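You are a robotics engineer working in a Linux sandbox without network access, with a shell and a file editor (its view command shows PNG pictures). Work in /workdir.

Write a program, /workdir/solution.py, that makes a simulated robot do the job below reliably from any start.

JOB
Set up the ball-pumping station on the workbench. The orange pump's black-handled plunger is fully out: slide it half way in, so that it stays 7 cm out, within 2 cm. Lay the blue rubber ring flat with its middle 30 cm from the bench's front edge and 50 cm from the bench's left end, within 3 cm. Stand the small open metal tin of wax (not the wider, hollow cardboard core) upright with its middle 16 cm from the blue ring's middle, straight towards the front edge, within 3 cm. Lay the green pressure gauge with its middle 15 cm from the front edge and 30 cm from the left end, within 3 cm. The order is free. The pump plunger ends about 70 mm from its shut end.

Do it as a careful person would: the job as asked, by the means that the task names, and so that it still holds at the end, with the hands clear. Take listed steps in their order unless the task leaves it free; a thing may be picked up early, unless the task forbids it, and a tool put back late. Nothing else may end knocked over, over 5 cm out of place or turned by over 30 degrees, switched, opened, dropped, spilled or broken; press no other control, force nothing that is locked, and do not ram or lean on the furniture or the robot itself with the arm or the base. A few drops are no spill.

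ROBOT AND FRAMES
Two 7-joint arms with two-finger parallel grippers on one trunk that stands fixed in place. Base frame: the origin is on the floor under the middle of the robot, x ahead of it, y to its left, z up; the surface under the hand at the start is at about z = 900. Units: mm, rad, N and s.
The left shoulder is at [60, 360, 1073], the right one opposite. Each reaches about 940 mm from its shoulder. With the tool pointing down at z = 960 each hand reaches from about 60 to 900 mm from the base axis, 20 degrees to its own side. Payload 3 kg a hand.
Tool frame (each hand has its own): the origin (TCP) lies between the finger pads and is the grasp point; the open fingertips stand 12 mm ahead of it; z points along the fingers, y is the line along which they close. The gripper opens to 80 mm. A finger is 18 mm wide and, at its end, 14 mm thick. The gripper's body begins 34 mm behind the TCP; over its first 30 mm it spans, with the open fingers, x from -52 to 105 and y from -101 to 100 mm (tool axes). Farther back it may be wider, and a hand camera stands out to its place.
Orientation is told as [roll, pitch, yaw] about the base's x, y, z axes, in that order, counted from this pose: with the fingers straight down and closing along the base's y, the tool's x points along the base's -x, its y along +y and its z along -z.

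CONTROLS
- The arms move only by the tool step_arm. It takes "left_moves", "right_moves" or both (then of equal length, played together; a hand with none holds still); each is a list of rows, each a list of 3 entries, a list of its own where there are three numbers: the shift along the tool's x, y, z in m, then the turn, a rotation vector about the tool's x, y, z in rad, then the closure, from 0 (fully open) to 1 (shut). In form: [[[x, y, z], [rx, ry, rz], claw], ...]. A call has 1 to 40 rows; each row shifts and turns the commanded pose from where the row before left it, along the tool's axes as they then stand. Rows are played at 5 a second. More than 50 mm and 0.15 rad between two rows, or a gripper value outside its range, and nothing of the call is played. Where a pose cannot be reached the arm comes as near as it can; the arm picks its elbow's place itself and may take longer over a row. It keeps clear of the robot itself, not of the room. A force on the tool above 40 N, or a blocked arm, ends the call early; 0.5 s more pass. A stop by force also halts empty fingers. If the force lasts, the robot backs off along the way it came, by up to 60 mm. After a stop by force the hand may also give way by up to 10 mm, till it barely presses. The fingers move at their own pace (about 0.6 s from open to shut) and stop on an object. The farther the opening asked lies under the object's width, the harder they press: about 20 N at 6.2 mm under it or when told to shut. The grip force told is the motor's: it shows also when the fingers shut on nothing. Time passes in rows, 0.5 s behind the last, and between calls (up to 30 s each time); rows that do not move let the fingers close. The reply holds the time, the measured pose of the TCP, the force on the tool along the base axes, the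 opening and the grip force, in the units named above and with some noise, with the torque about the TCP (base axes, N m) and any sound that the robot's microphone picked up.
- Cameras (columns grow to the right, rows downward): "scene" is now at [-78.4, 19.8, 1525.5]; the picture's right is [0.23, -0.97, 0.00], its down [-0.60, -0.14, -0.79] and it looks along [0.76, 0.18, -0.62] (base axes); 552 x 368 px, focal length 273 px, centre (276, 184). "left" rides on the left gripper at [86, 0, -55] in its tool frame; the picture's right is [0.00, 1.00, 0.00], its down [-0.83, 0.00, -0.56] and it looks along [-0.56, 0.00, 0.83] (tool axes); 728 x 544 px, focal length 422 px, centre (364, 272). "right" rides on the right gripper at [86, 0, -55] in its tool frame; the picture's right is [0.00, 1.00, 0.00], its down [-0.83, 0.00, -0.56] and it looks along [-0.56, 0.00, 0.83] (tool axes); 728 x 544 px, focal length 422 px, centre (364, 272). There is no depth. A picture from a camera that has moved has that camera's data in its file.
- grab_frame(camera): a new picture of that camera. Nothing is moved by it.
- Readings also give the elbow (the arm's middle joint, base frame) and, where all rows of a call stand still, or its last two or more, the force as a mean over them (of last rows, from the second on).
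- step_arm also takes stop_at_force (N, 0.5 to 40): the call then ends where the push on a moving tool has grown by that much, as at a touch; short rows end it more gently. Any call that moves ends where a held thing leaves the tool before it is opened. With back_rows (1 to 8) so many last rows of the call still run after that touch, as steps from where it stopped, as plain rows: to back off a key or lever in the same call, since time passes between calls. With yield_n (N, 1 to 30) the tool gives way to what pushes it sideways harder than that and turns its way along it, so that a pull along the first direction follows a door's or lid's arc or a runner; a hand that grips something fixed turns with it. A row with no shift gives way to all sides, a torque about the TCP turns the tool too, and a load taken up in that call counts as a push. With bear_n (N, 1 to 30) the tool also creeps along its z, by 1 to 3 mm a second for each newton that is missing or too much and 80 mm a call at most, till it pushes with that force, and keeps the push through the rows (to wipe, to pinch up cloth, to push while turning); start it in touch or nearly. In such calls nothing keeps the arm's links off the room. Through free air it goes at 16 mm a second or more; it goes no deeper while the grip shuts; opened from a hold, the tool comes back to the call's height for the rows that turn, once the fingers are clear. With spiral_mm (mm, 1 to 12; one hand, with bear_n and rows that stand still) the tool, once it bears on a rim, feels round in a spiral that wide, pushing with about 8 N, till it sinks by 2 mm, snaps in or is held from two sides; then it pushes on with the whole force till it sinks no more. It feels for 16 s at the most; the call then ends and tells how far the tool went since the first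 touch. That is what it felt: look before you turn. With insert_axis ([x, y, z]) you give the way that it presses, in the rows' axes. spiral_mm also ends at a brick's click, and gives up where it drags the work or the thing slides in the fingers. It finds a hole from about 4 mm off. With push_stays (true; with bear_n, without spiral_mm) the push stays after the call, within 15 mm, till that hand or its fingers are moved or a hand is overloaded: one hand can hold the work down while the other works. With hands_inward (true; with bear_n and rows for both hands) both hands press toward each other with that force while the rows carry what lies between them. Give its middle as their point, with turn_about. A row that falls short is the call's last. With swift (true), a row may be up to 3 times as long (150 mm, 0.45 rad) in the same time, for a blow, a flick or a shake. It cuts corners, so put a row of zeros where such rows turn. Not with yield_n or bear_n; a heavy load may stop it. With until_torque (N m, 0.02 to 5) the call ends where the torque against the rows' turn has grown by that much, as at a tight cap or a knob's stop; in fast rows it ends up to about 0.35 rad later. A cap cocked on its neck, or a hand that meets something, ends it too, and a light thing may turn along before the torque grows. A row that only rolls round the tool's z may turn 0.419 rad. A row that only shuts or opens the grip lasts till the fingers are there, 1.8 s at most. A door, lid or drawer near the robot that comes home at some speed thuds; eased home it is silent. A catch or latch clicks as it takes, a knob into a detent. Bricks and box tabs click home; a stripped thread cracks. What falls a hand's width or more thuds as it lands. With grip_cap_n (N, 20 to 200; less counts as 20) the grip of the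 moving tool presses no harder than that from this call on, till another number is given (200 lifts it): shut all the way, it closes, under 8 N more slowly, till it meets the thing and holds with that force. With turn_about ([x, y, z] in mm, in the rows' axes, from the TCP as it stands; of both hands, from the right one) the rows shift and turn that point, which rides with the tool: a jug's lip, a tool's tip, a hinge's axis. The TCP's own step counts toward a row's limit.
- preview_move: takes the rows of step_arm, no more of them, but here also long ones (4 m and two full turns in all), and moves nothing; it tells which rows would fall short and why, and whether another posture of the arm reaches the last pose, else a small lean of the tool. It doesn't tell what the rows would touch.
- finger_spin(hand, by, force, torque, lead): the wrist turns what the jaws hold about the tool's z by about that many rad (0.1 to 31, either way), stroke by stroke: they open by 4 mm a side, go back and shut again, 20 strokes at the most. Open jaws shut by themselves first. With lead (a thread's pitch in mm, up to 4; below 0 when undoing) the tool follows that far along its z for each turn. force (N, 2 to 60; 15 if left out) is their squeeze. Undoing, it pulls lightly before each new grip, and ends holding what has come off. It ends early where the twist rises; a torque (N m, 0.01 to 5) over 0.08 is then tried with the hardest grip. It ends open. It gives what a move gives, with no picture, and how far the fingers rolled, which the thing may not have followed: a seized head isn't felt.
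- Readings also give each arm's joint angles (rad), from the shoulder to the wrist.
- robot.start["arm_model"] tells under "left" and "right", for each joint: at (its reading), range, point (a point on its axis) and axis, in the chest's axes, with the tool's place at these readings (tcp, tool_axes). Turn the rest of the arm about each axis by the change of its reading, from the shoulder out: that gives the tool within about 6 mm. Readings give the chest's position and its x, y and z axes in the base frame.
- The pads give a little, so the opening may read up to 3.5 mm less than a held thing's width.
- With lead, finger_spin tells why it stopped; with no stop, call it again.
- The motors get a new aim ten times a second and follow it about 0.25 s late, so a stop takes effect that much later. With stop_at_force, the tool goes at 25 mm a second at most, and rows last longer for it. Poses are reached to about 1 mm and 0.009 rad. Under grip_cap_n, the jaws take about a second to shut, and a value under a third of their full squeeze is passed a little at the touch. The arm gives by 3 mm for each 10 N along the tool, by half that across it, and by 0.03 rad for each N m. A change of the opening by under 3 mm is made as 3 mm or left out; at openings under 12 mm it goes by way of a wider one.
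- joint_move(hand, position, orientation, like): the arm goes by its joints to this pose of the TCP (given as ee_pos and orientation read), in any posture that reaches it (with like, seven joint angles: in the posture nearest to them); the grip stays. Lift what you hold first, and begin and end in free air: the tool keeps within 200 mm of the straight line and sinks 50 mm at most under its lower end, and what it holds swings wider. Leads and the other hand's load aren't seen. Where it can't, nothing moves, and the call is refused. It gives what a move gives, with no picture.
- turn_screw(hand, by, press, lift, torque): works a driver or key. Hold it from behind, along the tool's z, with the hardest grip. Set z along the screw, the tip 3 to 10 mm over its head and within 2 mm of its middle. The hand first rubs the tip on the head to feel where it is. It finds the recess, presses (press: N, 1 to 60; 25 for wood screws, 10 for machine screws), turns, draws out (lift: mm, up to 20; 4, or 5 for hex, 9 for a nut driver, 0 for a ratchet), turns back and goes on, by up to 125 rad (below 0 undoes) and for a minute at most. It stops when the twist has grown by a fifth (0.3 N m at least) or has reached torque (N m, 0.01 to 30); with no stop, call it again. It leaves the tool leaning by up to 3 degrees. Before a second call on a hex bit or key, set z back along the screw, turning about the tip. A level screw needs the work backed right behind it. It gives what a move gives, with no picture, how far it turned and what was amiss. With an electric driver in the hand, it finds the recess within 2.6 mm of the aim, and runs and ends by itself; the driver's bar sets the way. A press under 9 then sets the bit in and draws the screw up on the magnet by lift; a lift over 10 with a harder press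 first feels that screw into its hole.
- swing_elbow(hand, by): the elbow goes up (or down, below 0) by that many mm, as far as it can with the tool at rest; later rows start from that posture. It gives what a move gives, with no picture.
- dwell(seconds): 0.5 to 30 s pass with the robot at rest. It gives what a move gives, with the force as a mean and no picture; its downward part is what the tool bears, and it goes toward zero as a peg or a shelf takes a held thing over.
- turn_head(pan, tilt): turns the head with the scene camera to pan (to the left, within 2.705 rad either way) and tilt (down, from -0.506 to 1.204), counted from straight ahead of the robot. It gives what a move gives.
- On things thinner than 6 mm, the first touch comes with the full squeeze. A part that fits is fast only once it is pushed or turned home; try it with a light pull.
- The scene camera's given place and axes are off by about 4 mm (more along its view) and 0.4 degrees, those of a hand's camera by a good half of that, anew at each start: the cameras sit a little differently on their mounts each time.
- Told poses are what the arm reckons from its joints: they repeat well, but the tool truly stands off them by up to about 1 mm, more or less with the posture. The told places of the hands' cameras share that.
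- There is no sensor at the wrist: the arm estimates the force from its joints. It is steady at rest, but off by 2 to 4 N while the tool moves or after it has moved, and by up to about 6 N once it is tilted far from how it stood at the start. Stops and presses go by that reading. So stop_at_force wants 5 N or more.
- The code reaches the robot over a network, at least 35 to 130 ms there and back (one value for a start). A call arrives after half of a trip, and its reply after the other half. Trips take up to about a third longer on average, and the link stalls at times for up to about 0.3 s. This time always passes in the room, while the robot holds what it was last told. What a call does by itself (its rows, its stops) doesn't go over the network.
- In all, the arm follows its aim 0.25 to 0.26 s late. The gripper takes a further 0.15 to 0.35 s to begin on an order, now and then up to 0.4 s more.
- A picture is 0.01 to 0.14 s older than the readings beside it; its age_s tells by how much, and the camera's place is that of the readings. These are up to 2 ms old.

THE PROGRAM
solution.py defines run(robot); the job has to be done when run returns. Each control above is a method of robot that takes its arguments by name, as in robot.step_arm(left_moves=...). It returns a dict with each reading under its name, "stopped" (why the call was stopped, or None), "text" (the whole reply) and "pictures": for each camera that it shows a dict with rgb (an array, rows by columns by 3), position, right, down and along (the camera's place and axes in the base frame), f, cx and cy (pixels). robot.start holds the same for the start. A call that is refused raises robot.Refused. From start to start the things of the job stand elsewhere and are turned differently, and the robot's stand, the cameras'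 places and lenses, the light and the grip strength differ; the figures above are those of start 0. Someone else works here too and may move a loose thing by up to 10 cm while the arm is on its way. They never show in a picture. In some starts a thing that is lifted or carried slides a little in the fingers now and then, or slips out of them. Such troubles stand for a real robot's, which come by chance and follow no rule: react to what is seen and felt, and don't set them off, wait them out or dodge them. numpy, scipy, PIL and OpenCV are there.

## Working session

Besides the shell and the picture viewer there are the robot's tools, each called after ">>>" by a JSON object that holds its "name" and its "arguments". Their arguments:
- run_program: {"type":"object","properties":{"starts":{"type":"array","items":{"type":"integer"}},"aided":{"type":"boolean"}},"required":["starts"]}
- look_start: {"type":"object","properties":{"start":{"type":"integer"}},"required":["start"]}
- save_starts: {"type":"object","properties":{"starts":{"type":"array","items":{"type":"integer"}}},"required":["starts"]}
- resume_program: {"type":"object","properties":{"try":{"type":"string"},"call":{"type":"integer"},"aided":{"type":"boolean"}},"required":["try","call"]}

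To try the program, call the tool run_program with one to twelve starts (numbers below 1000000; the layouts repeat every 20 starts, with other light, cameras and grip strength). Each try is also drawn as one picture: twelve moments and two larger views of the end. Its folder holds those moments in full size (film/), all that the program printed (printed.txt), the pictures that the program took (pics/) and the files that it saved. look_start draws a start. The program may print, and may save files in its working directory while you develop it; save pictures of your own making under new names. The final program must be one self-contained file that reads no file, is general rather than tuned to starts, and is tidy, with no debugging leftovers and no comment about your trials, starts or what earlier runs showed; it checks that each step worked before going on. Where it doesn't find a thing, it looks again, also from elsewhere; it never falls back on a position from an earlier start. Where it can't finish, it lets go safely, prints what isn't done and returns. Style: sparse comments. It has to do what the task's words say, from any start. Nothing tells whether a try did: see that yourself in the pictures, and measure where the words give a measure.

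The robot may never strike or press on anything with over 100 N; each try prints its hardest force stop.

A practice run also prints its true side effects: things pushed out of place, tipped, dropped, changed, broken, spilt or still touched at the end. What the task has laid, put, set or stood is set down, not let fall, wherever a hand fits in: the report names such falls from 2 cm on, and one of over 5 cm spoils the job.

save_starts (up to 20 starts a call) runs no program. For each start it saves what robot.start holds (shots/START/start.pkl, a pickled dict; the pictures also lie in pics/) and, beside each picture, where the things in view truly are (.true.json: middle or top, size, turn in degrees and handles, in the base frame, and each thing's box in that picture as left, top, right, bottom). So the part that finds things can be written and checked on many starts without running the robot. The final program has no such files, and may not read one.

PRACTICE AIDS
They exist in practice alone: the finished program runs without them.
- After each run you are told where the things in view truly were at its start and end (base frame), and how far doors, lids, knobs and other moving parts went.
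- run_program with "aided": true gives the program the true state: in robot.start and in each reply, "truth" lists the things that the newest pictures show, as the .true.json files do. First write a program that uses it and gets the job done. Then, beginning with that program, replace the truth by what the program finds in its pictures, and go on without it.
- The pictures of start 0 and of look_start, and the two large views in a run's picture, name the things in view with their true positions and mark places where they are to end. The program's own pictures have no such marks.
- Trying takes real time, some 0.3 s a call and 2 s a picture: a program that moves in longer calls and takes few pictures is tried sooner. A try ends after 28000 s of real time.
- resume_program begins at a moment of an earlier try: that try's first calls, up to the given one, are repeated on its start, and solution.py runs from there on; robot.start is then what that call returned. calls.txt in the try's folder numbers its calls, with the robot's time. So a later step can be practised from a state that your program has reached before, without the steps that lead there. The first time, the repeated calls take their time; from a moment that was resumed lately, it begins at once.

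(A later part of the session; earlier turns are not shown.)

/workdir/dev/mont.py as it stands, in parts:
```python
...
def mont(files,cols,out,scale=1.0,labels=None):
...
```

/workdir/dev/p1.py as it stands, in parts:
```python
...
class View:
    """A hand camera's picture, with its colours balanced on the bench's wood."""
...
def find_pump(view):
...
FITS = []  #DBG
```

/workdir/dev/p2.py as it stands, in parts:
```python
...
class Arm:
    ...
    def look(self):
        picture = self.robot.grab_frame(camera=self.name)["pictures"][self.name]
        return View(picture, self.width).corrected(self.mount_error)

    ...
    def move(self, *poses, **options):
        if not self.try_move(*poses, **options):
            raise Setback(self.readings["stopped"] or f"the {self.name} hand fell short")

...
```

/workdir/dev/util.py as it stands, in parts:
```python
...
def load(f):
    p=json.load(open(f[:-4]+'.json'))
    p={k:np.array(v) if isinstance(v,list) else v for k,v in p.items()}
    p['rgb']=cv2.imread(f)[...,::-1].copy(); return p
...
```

```bash
cd /workdir; L() { sed -e 's/ q \[[^]]*\]//' -e 's/  */ /g' | cut -c1-190; }; grep -E "CAL|bench" runs/007_start*/log.txt | L; sed -n '/^OUT/,/PLAN tin/p' runs/007_start8/log.txt | L | head -50; echo; sed -n '/^HANDLE/,$p' runs/007_start11/log.txt | head -8 | L; echo; sed -n '/PLAN tin/,$p' runs/007_start11/log.txt | L | head -78 | grep -v "1179\|118[0-9]\.\|119[0-9]\."
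```

```text
runs/007_start11/log.txt:CAL right [ 0.02 -0.59 -1.16 -0.17 1.3 -0.43] [389, 183, 246]
runs/007_start11/log.txt:CAL left [-0.62 -0.28 0.2 1.5 0.64 -1.83] [770, 440, 580]
runs/007_start11/log.txt:bench Bench(corner=array([498.94, 598.19]), angle=np.float64(0.007378785864937553)) [ 585.14 415.48 1276.93]
runs/007_start8/log.txt:CAL right [ 0.45 -0.04 0.39 0.64 -0.69 -0.24] [484, 199, 331]
runs/007_start8/log.txt:CAL left [ 0.24 0.79 1.27 -0.15 0.32 0.24] [515, 231, 317]
runs/007_start8/log.txt:bench Bench(corner=array([550.2 , 649.35]), angle=np.float64(-0.002463692856312287)) [ 587.43 418.12 1273.56]
OUT 137.21166107464137
PUSH [ 800.12 -353.95 915. 1.57 0. ] [795.14 -88.85 920.96 -3.67 -0.72] 0
r 21 rows -> [ 800.6 -353.5 1035.1 1.57 -0.01] w 80.0 0.1 F [-3.0, 0.7, 0.5] t 186.9 
SEE right []
r 21 rows -> [ 680.3 -314.6 1191.1 0.08 -0.1 ] w 80.0 0.1 F [-2.8, 0.8, 1.0] t 192.1 
SEE right barrel [ 800.2 -383.6] 1.57 | handle [ 800. -117.7] 1.57 | [(0.46, 1104.0, -433.0, 1649.0, -0.35, 0.094)]
OUT 136.8411436847319
PUSH [ 800.22 -353.58 915. 1.57 0. ] [795.03 -88.85 920.96 -3.66 -0.72] 0
r 21 rows -> [ 800.3 -353.3 1034.9 1.57 0. ] w 80.0 0.0 F [-2.4, 1.9, -0.6] t 197.4 
SEE right []
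r 21 rows -> [ 680.3 -312.8 1189.4 0.08 -0.1 ] w 80.0 0.0 F [-3.5, -0.4, 1.5] t 202.9 
SEE right barrel [ 800.2 -383.8] 1.57 | handle [ 800.1 -117.9] 1.57 | [(0.46, 1104.0, -433.0, 1649.0, -0.36, 0.094)]
OUT 136.96180827722088
PUSH [ 800.19 -353.82 915. 1.57 0. ] [795.15 -88.97 920.96 -3.66 -0.72] 0
r 21 rows -> [ 800. -354.1 1035.2 1.57 -0. ] w 80.0 0.1 F [-2.6, 0.5, -0.5] t 208.4 
SEE right barrel [ 800. -380.1] 1.57 | handle [ 800.5 -117.3] 1.57 | []
r 6 rows -> [ 799.9 -349.5 965.6 1.57 -0. ] w 55.1 0.0 F [-1.9, 0.1, -0.2] t 210.9 
r 15 rows -> [ 799.9 -349.5 914.9 1.57 0.01] w 55.1 0.1 F [-1.6, 1.2, 0.7] t 214.5 
r 5 rows -> [ 800. -349.9 914.9 1.57 0.01] w 32.8 25.3 F [-1.8, 0.3, 0.8] t 216.4 
l 43 rows -> [ 766.1 -54.7 1052.1 -3.67 -0.72] w 80.0 0.0 F [0.0, 0.0, 0.3] t 225.0 
l 43 rows -> [ 793.4 -71.4 1041.4 -3.67 -0.72] w 80.0 0.0 F [-0.7, -0.7, 0.1] t 226.1 
HANDLE Thing(kind='handle', xy=array([ 799.92, -117.86]), angle=np.float64(1.5295151432290413), lift=0.0)
l 5 rows -> [ 793.4 -71.3 1041.4 -3.67 -0.72] w 0.0 19.6 F [-0.8, -0.5, 0.0] t 228.4 
l 6 rows -> [794.8 -71.5 966.1 -3.66 -0.72] w 0.0 20.0 F [-0.6, -0.6, -0.2] t 230.2 
l 14 rows -> [795. -71.4 921. -3.66 -0.72] w 0.0 19.4 F [-1.0, -0.9, 1.5] t 233.5 
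l 23 rows -> [ 794.3 -152.4 920.8 -3.66 -0.73] w 0.0 20.4 F [0.0, 1.0, 0.2] t 238.7 
l 5 rows -> [ 794.1 -135.1 920.3 -3.66 -0.72] w 0.0 19.5 F [-0.5, -1.7, -0.1] t 240.3 
l 7 rows -> [ 794.3 -134.7 1030.6 -3.66 -0.72] w 0.0 19.8 F [0.2, -0.9, -0.1] t 242.2 
l 5 rows -> [ 794.3 -134.8 1030.6 -3.66 -0.72] w 80.0 0.0 F [0.3, -0.7, 0.0] t 244.4 
l 44 rows -> [ 445.3 477.6 1175.1 -0.12 -0.02] w 80.0 0.1 F [0.6, -0.1, 0.0] t 253.1 
l 44 rows -> [ 442.6 492. 1176.8 -0.01 0. ] w 80.0 0.0 F [0.9, -0.9, -1.2] t 254.4 
r 5 rows -> [ 800. -350.3 915. 1.57 0.01] w 54.8 0.0 F [-3.3, 1.0, -1.5] t 256.2 
r 7 rows -> [ 799.3 -349.1 1029.5 1.57 0.01] w 54.8 0.0 F [-3.9, 1.5, -0.6] t 258.1 
r 5 rows -> [ 799.3 -349.1 1029.5 1.57 0.01] w 80.0 0.1 F [-3.9, 1.4, -0.6] t 260.1 
r 21 rows -> [ 681.2 -309.6 1190.2 0.08 -0.1 ] w 80.0 0.0 F [-1.3, 2.7, 1.2] t 264.8 
SEE right barrel [ 800.2 -383.8] 1.57 | handle [ 801. -180.8] 1.57 | [(0.46, 1104.0, -433.0, 1649.0, -0.37, 0.092)]
OUT 73.97544172237949
r 13 rows -> [ 439.8 -490.5 1180.7 -0. -0. ] w 80.0 0.0 F [-0.6, 2.4, -1.4] t 268.7 
l 15 rows -> [ 693.1 190.3 1192. -0.26 -0.02] w 80.0 0.1 F [0.5, 0.4, -0.3] t 272.3 
SEE left ring [847.3 148.4] 0.00 | gauge [700.7 353.3] 1.54 | []
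l 15 rows -> [ 439.7 490.8 1179.1 -0. -0. ] w 80.0 0.1 F [1.3, -0.2, 0.1] t 276.5 
r 16 rows -> [ 693.7 -154.5 1189.4 0.32 0.12] w 80.0 0.1 F [-2.1, 1.6, -1.4] t 280.4 
SEE right ring [848.9 150.7] 0.00 | tin [921. -79.7] 0.00 | barrel [ 800.7 -383.5] 1.57 | handle [ 800.9 -182.7] 1.57 | [(0.78, 921.0, -80.0, 1649.0, 0.38, 0.003)]
PLAN tin right [921.02 -79.69 923.77 3.46 -0.82] [687.31 148.8 923.77 3.65 -0.82] [724.17 74.55 953.77 3.55 -0.82] 698.0 602.0

HANDLE Thing(kind='handle', xy=array([ 751.4 , -166.32]), angle=np.float64(1.5449535860892138), lift=0.0)
l 5 rows -> [ 744.5 -120.9 1040.5 -3.67 -0.72] w 0.0 26.7 F [-0.1, 1.4, 0.2] t 221.3 
l 6 rows -> [ 747. -120. 966.3 -3.67 -0.72] w 0.0 26.6 F [-1.0, 0.7, -0.2] t 223.1 
l 14 rows -> [ 746. -119.4 921.5 -3.66 -0.72] w 0.0 26.9 F [1.3, 0.1, 0.2] t 226.5 
l 23 rows -> [ 746.7 -199. 920.7 -3.67 -0.72] w 0.0 26.5 F [-0.2, 3.4, -0.6] t 231.7 
l 5 rows -> [ 746. -181.9 919.8 -3.67 -0.72] w 0.0 26.2 F [0.2, -0.1, -0.2] t 233.2 
l 7 rows -> [ 746.8 -180.8 1030.4 -3.67 -0.72] w 0.0 26.9 F [-0.6, 0.3, 0.8] t 235.2 
l 5 rows -> [ 746.8 -180.9 1030.3 -3.67 -0.72] w 80.0 0.0 F [-0.6, 0.4, 0.8] t 237.6 

PLAN tin right [ 869.31 -131.13 923.72 3.42 -0.45] [642. 100.24 923.72 3.42 -0.45] [675.66 24.56 953.72 3.42 -0.45] 672.0 579.0
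r 39 rows -> [ 869.8 -131.9 1044.1 3.42 -0.45] w 80.0 0.2 F [0.0, 0.0, 0.1] t 282.5 
SEE right tin [ 869.3 -130.5] 0.00 | [(0.74, 869.0, -130.0, 1649.0, 0.33, 0.016)]
r 6 rows -> [ 868.7 -130.2 974. 3.42 -0.45] w 80.0 0.0 F [-0.6, 0.6, -1.2] t 285.1 
r 15 rows -> [ 869.1 -129.8 923.9 3.42 -0.45] w 80.0 0.0 F [-0.8, 1.1, 1.2] t 288.7 
r 5 rows -> [ 869.1 -129.8 923.9 3.42 -0.45] w 62.7 34.3 F [-0.8, 1.1, 1.1] t 290.7 
r 4 rows -> [ 870. -130.6 953.7 3.42 -0.45] w 62.7 34.2 F [-0.6, 2.2, -3.1] t 292.1 
r 16 rows -> [676.7 24.4 954.2 3.42 -0.45] w 61.4 33.6 F [1.0, 1.6, 2.3] t 296.4 
r 7 rows -> [642.3 99.6 954.6 3.41 -0.45] w 61.4 34.2 F [0.0, -2.2, 3.3] t 298.4 
r 10 rows -> [641.9 99.9 954.5 3.41 -0.45] w 61.4 33.7 F [-0.8, -1.2, 0.6] t 299.5 stopped in row 3 (right hand): the force on the tool changed by as much as was asked; the commanded pose no
r 10 rows -> [641.7 99.9 954.4 3.42 -0.45] w 61.4 33.7 F [-0.3, -1.1, 0.3] t 300.6 stopped in row 3 (right hand): the force on the tool changed by as much as was asked; the commanded pose no
r 22 rows -> [ 870. -130.3 954.3 3.42 -0.45] w 61.4 33.8 F [0.1, 1.2, 0.2] t 305.6 
r 10 rows -> [ 870. -130.2 954.2 3.42 -0.45] w 61.4 33.1 F [0.2, 1.3, 0.1] t 306.8 stopped in row 3 (right hand): the force on the tool changed by as much as was asked; the commanded pose no
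r 10 rows -> [ 870.1 -130.2 954.1 3.42 -0.45] w 61.4 33.5 F [-0.3, 1.6, 0.8] t 308.1 stopped in row 3 (right hand): the force on the tool changed by as much as was asked; the commanded pose 
r 5 rows -> [ 870.1 -130.2 954.1 3.42 -0.45] w 80.0 0.0 F [-0.2, 1.8, 0.6] t 310.1 
r 6 rows -> [ 869.8 -129.7 1029.8 3.41 -0.45] w 80.0 0.1 F [-0.2, 0.2, 0.1] t 311.9 
SEE left ring [801.8 101.4] 0.00 | gauge [650.7 301.4] 1.61 | []
SEE right ring [801.8 100.1] 0.00 | tin [ 871.7 -129.6] 0.00 | barrel [ 750.6 -431.9] 1.56 | handle [ 752.1 -229.4] 1.56 | [(0.78, 872.0, -130.0, 1649.0, 0.37, 0.005)]
PLAN tin right [ 871.72 -129.64 923.72 3.42 -0.45] [641.81 100.18 923.72 3.42 -0.45] [676.77 25.27 953.72 3.42 -0.45] 675.0 579.0
r 39 rows -> [ 871.5 -128.9 1044.1 3.42 -0.45] w 80.0 0.0 F [-0.7, 1.0, -0.2] t 341.4 
SEE right tin [ 871.3 -130. ] 0.00 | [(0.75, 871.0, -130.0, 1649.0, 0.34, 0.017)]
r 6 rows -> [ 871.4 -130.9 973.6 3.42 -0.45] w 80.0 0.1 F [-0.4, 0.9, -0.1] t 343.7 
r 15 rows -> [ 870.9 -129.6 923.2 3.42 -0.45] w 80.0 0.0 F [0.7, 0.9, -0.7] t 347.3 
r 5 rows -> [ 870.9 -129.7 923.1 3.42 -0.45] w 62.1 33.7 F [0.9, 1.3, -0.7] t 349.1 
r 4 rows -> [ 871.2 -130. 953.7 3.42 -0.45] w 62.1 33.9 F [0.0, -1.0, -1.5] t 350.5 
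r 16 rows -> [677. 26.1 954.3 3.42 -0.45] w 62.1 34.1 F [-0.8, -0.5, -2.7] t 354.3 
r 7 rows -> [641.1 100.5 954.6 3.42 -0.45] w 61.4 33.9 F [-1.7, -0.3, -0.3] t 356.2 
r 10 rows -> [641.6 100.3 954.2 3.42 -0.45] w 61.4 33.8 F [-1.8, -0.9, -0.1] t 357.4 stopped in row 3 (right hand): the force on the tool changed by as much as was asked; the commanded pose 
r 10 rows -> [641.5 100.5 954.1 3.42 -0.45] w 61.4 33.8 F [-1.9, 0.2, 0.7] t 358.5 stopped in row 3 (right hand): the force on the tool changed by as much as was asked; the commanded pose no
r 22 rows -> [ 870.2 -131.2 954. 3.42 -0.45] w 61.4 33.9 F [-1.6, -0.1, -2.5] t 363.5 
r 10 rows -> [ 870.2 -131.5 953.9 3.41 -0.45] w 61.4 34.1 F [-0.9, -0.4, -2.2] t 364.7 stopped in row 3 (right hand): the force on the tool changed by as much as was asked; the commanded pos
r 10 rows -> [ 870.2 -131.5 953.9 3.41 -0.45] w 61.4 34.0 F [-1.4, -0.3, -2.7] t 365.9 stopped in row 3 (right hand): the force on the tool changed by as much as was asked; the commanded pos
r 5 rows -> [ 870.1 -131.5 953.9 3.41 -0.45] w 80.0 0.0 F [-1.2, -0.1, -3.0] t 367.8 
r 6 rows -> [ 870.1 -131.5 1029.9 3.42 -0.45] w 80.0 0.1 F [-0.6, -0.8, -1.1] t 369.6 
SEE left ring [801.8 101.5] 0.00 | gauge [650.6 301.4] 1.61 | []
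SEE right ring [801.4 99.5] 0.00 | tin [ 873.6 -130.8] 0.00 | barrel [ 749.7 -432. ] 1.56 | handle [ 751.9 -229.4] 1.56 | [(0.78, 874.0, -131.0, 1649.0, 0.37, 0.004)]
PLAN tin right [ 873.61 -130.82 923.72 3.42 -0.45] [641.78 100.35 923.72 3.42 -0.45] [677.69 24.76 953.72 3.42 -0.45] 676.0 579.0
r 39 rows -> [ 874.7 -130.6 1043.5 3.42 -0.45] w 80.0 0.0 F [-0.5, 1.5, -0.3] t 399.3 
SEE right tin [ 874.4 -130.3] 0.00 | [(0.75, 874.0, -130.0, 1649.0, 0.34, 0.018)]
r 6 rows -> [ 874.5 -130.2 974. 3.42 -0.45] w 80.0 0.0 F [1.1, -0.8, 0.1] t 401.8 
r 15 rows -> [ 874.1 -131. 923.6 3.42 -0.45] w 80.0 0.2 F [-1.0, 0.4, 0.0] t 405.4 
r 5 rows -> [ 874. -130.7 923.7 3.42 -0.46] w 61.8 34.1 F [-0.9, 0.4, -0.3] t 407.6 
r 4 rows -> [ 874.6 -130.4 953.5 3.42 -0.45] w 61.8 34.4 F [-0.6, 0.3, -0.6] t 409.0 
r 16 rows -> [764.7 -44.2 953.4 3.42 -0.46] w 0.0 26.4 F [0.4, -0.1, -0.6] t 411.4 stopped in row 8 (right hand): the held thing left the tool; the commanded pose is now the measured one ['s
r 6 rows -> [ 764.7 -44. 1030.2 3.42 -0.45] w 0.0 26.1 F [-1.5, 0.7, -2.2] t 413.1 
r 5 rows -> [ 764.7 -44. 1030.1 3.42 -0.45] w 80.0 0.1 F [-1.6, 0.7, -2.3] t 415.3 
SEE left ring [801.8 101.5] 0.00 | gauge [650.5 301.5] 1.61 | tin [840.7 -44.8] 0.00 | [(0.71, 841.0, -45.0, 1649.0, 0.36, 0.004)]
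SEE right ring [801. 99.7] 0.00 | tin [838. -45.6] 0.00 | [(0.78, 838.0, -46.0, 1649.0, 0.36, 0.004)]
PLAN tin right [838.02 -45.6 923.72 3.53 -0.45] [641.83 100.34 923.72 3.53 -0.45] [699.93 -12.63 953.72 3.53 -0.45] 670.0 576.0
r 39 rows -> [ 838.2 -45.9 1043.4 3.53 -0.45] w 80.0 0.1 F [-1.3, 0.1, -0.2] t 444.6 
SEE right ring [801.4 101.4] 0.00 | tin [838.7 -46. ] 0.00 | [(0.72, 839.0, -46.0, 1649.0, 0.34, 0.014)]
r 6 rows -> [838.6 -47. 974.3 3.53 -0.45] w 80.0 0.0 F [-1.0, 0.5, -0.2] t 447.0 
r 15 rows -> [838.1 -45.1 923.8 3.53 -0.45] w 80.0 0.0 F [0.8, -0.5, 0.6] t 450.6 
r 5 rows -> [838.1 -44.9 923.9 3.52 -0.45] w 62.4 34.4 F [1.1, 0.0, 0.6] t 452.5 
r 4 rows -> [838.9 -46.6 953.7 3.53 -0.45] w 62.1 34.6 F [-0.8, -0.1, -1.5] t 453.9 
r 10 rows -> [730.9 -19.9 953.1 3.53 -0.45] w 12.2 0.0 F [-0.1, -0.9, 0.0] t 455.9 stopped in row 7 (right hand): the held thing left the tool; the commanded pose is now the measured one ['s
r 10 rows -> [730.9 -19.6 950.8 3.53 -0.45] w 0.0 26.6 F [-1.8, -1.7, 2.9] t 457.1 stopped in row 3 (right hand): the force on the tool changed by as much as was asked; the commanded pose no
r 9 rows -> [730.9 -19.9 950.6 3.52 -0.45] w 0.0 26.7 F [-0.5, -1.1, 1.0] t 458.4 stopped in row 3 (right hand): the force on the tool changed by as much as was asked; the commanded pose now
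r 5 rows -> [730.9 -19.9 950.6 3.52 -0.45] w 22.1 0.1 F [-0.5, -0.7, 0.0] t 460.4 
r 6 rows -> [ 730.9 -20.1 1029.6 3.52 -0.45] w 22.1 0.1 F [-1.1, 2.0, -1.1] t 462.2 
r 5 rows -> [ 731.1 -19.9 1030.1 3.52 -0.45] w 80.0 0.1 F [-1.3, 1.2, -1.0] t 464.6 
SEE left ring [802.5 101.2] 0.00 | gauge [651.1 301.2] 1.60 | tin [776.2 -19.6] 0.00 | [(0.76, 776.0, -20.0, 1649.0, 0.35, 0.003)]
```

```bash
cd /workdir; ls runs/007_start11/film; grep grab runs/007_start8/calls.txt | tr '\n' ';' | sed 's/ s grab_frame//g'; ls runs/007_start8/pics/*.png | xargs -n1 basename | tr '\n' ' '; grep "changed by" runs/007_start11/log.txt | head -1
```

```text
00_0s.png
01_22s.png
02_53s.png
03_77s.png
04_104s.png
05_137s.png
06_174s.png
07_219s.png
08_283s.png
09_364s.png
10_456s.png
11_553s.png
3 5.6;5 8.3;7 11.2;10 19.9;12 22.5;14 25.4;16 31.1;19 37.1;21 40.6;23 42.9;26 52.9;39 85.2;41 87.6;43 92.7;55 119.4;57 122.5;60 131.8;73 164.3;75 166.2;78 174.2;81 181.5;83 186.9;85 192.1;87 197.5;89 202.9;91 208.5;97 226.2;111 264.9;114 272.3;117 280.4;120 290.9;133 326.7;135 329.0;137 331.1;139 334.3;142 340.8;145 348.0;147 350.2;000_left.png 000_right.png 000_scene.png 004_right.png 006_right.png 009_right.png 013_left.png 016_left.png 018_left.png 021_left.png 025_right.png 027_right.png 030_right.png 034_left.png 052_right.png 055_right.png 058_right.png 074_right.png 076_right.png 080_left.png 097_right.png 099_right.png 103_left.png 106_right.png 109_right.png 111_right.png 114_right.png 116_right.png 119_right.png 126_left.png 142_right.png 146_left.png 149_right.png 153_right.png 168_left.png 170_left.png 172_left.png 174_left.png 178_right.png 181_left.png 183_left.png r 10 rows -> [641.9   99.9  954.5    3.41  -0.45] w 61.4 33.7 F [-0.8, -1.2, 0.6] q [0.524, 0.562, 0.175, 1.714, -0.541, 0.511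, -2.335] t 299.5 stopped in row 3 (right hand): the force on the tool changed by as much as was asked; the commanded pose now lies on the row's line, as far along as the tool got ["stopped in row 3 (right hand): the force on the tool changed by as much as was asked; the commanded pose now lies on the row's line, as far along as the tool got"]
```

View /workdir/runs/007_start11/film.png

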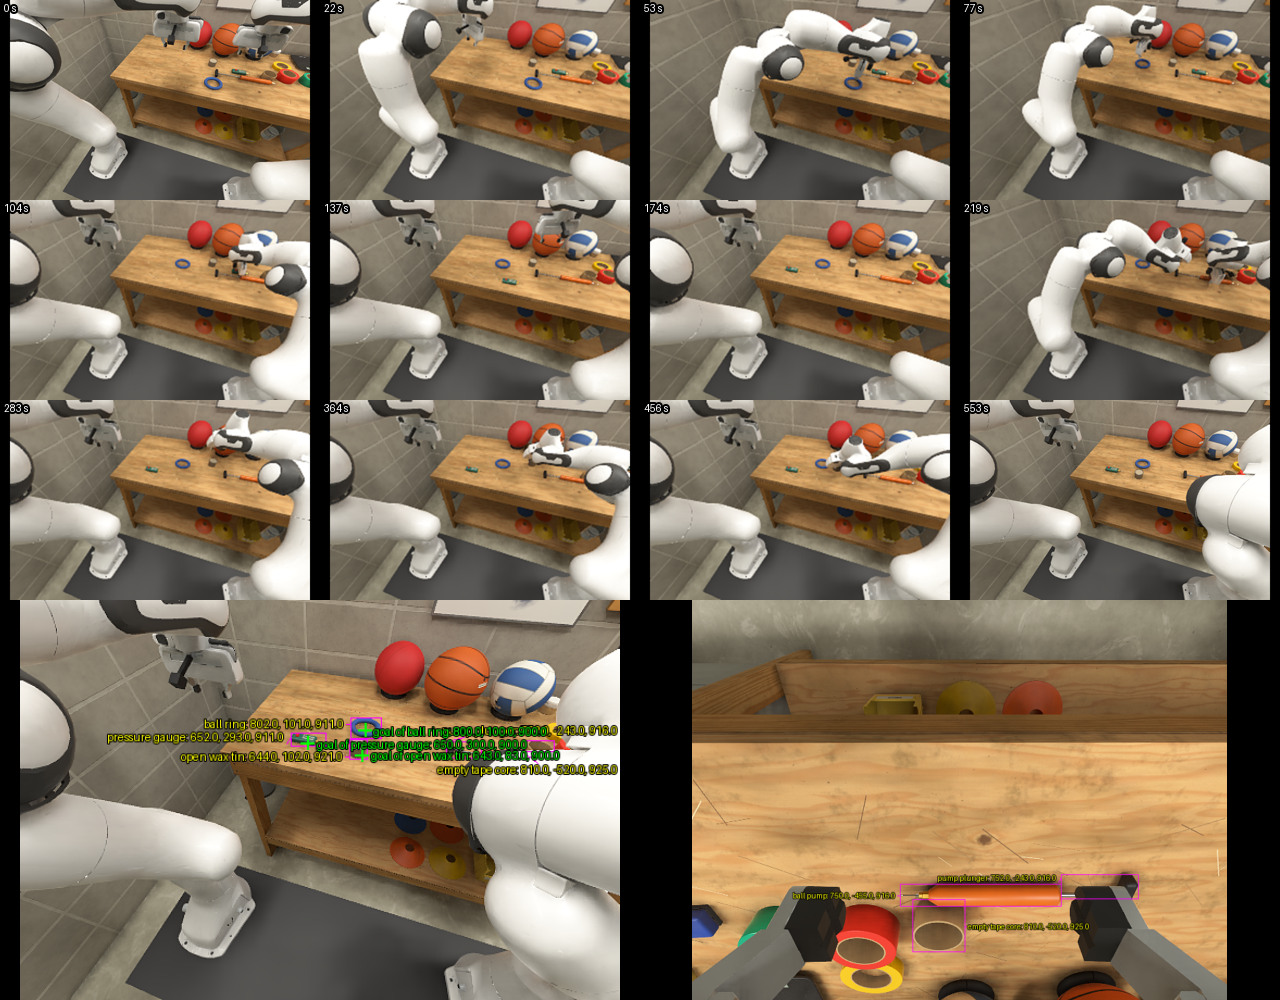

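```bash
cd /workdir; grep -E " 29[6-9]\.[0-9] s" runs/007_start11/calls.txt; cat dev/p1.py dev/p2.py > solution.py; cat >> solution.py <<'E'
def run(robot):
    r=dict(robot.start); print([k for k in r])
    r.setdefault('arm_model',{'left':{'point':[[60,360,0]]},'right':{'point':[[60,-360,0]]}})
    L=Arm(robot,'left',r); R=Arm(robot,'right',r)
    R.look()
    L.move(np.array([500,400,1050,-1.2,0.5]),np.array([540,330,1000,-1.2,0.6])); L.look()
E
python3 - <<'E'
from dev.util import load
import dev.p1 as S
for n in ['109','114','119']:
    S.FITS.clear(); print(S.find_pump(S.View(load(f'runs/007_start8/pics/{n}_right.png'),80)),S.FITS)
E
```

```text
122 296.4 s step_arm
123 298.4 s step_arm
124 299.5 s step_arm
[Thing(kind='barrel', xy=array([ 800.50930443, -378.85195233]), angle=np.float64(1.5712269685601687), lift=0.0), Thing(kind='handle', xy=array([ 800.39472365, -112.78213787]), angle=np.float64(1.5712269685601687), lift=0.0)] [('barrel', array([ 801., -379.]), 1.0, 0.81, 0.81), ('handle', array([ 800., -113.]), 0.64, 1.0, 1.0)]
[Thing(kind='barrel', xy=array([ 800.42889052, -379.12394371]), angle=np.float64(1.5711085792276724), lift=0.0), Thing(kind='handle', xy=array([ 800.34606199, -113.86249688]), angle=np.float64(1.5711085792276724), lift=0.0)] [('barrel', array([ 800., -379.]), 1.0, 0.81, 0.81), ('handle', array([ 800., -114.]), 0.61, 1.0, 1.0)]
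[Thing(kind='barrel', xy=array([ 800.60531283, -378.72509468]), angle=np.float64(1.5705944390826987), lift=0.0), Thing(kind='handle', xy=array([ 800.65887487, -113.4190136 ]), angle=np.float64(1.5705944390826987), lift=0.0)] [('barrel', array([ 801., -379.]), 1.0, 0.81, 0.81), ('handle', array([ 801., -113.]), 0.63, 1.0, 1.0)]
```

>>> {"name": "resume_program", "arguments": {"try": "007_start11", "call": 123, "aided": true}}

```text
start 11: the program ran to its end; ended at 302 s after 3 calls; force stops 0; side effects: wax tin is still touched; picture: runs/008_start11/film.png
truly, at the start (base frame, mm): pump plunger middle [750.0, -182.0, 916.0], slid to 140.0 (shut 0.0, open 140.0); ball ring middle [633.0, -147.0, 911.0], turned 180.0 degrees; free end of the workbench top [875.0, 285.0, 900.0], turned 180.0 degrees; open wax tin middle [870.0, -130.0, 921.0], turned 180.0 degrees; pressure gauge middle [821.0, -353.0, 911.0], turned 180.0 degrees; bleed button middle [821.0, -305.0, 925.0], slid to -0.0 (shut 0.0, open 3.0); ball pump middle [750.0, -455.0, 916.0], turned 180.0 degrees; empty tape core middle [810.0, -520.0, 925.0], turned 180.0 degrees
truly, at the end (base frame, mm): pump plunger middle [752.0, -243.0, 916.0], slid to 79.1 (shut 0.0, open 140.0); ball ring middle [802.0, 101.0, 911.0], turned -178.0 degrees; free end of the workbench top [875.0, 285.0, 900.0], turned 180.0 degrees; open wax tin middle [644.0, 101.0, 922.0], turned -175.0 degrees; pressure gauge middle [652.0, 293.0, 911.0], turned -179.0 degrees; bleed button middle [651.0, 341.0, 925.0], slid to -0.0 (shut 0.0, open 3.0)
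truly, parts that move: pump plunger slides from 0 (shut) to 140 (open) mm: 140 at the start, 79.1 to 140 on the way, 79.1 at the end; bleed button slides from 0 (shut) to 3 (open) mm: -0 at the start, -0 to -0 on the way, -0 at the end
['stopped', 'text', 't', 'left_ee_pos', 'left_orientation', 'left_contact_force', 'left_mean force', 'left_wrist_torque', 'left_width', 'left_grasp_force', 'left_joint angles', 'left_elbow', 'right_ee_pos', 'right_orientation', 'right_contact_force', 'right_mean force', 'right_wrist_torque', 'right_width', 'right_grasp_force', 'right_joint angles', 'right_elbow', "right joints allow a turn about the tool's z of", 'chest position', 'chest axes', 'head pan, tilt', 'truth', 'pictures', 'arm_model']
```

```bash
cd /workdir; python3 -c "
from dev.mont import mont
import glob
f=sorted(glob.glob('runs/008_start11/pics/*.png'))[-2:]+['runs/007_start8/pics/109_right.png','runs/007_start8/pics/126_left.png']
mont(f,2,'dev/a.png',0.9,labels=[x.split('/')[-1] for x in f])
"
```

```text
(no output)
```

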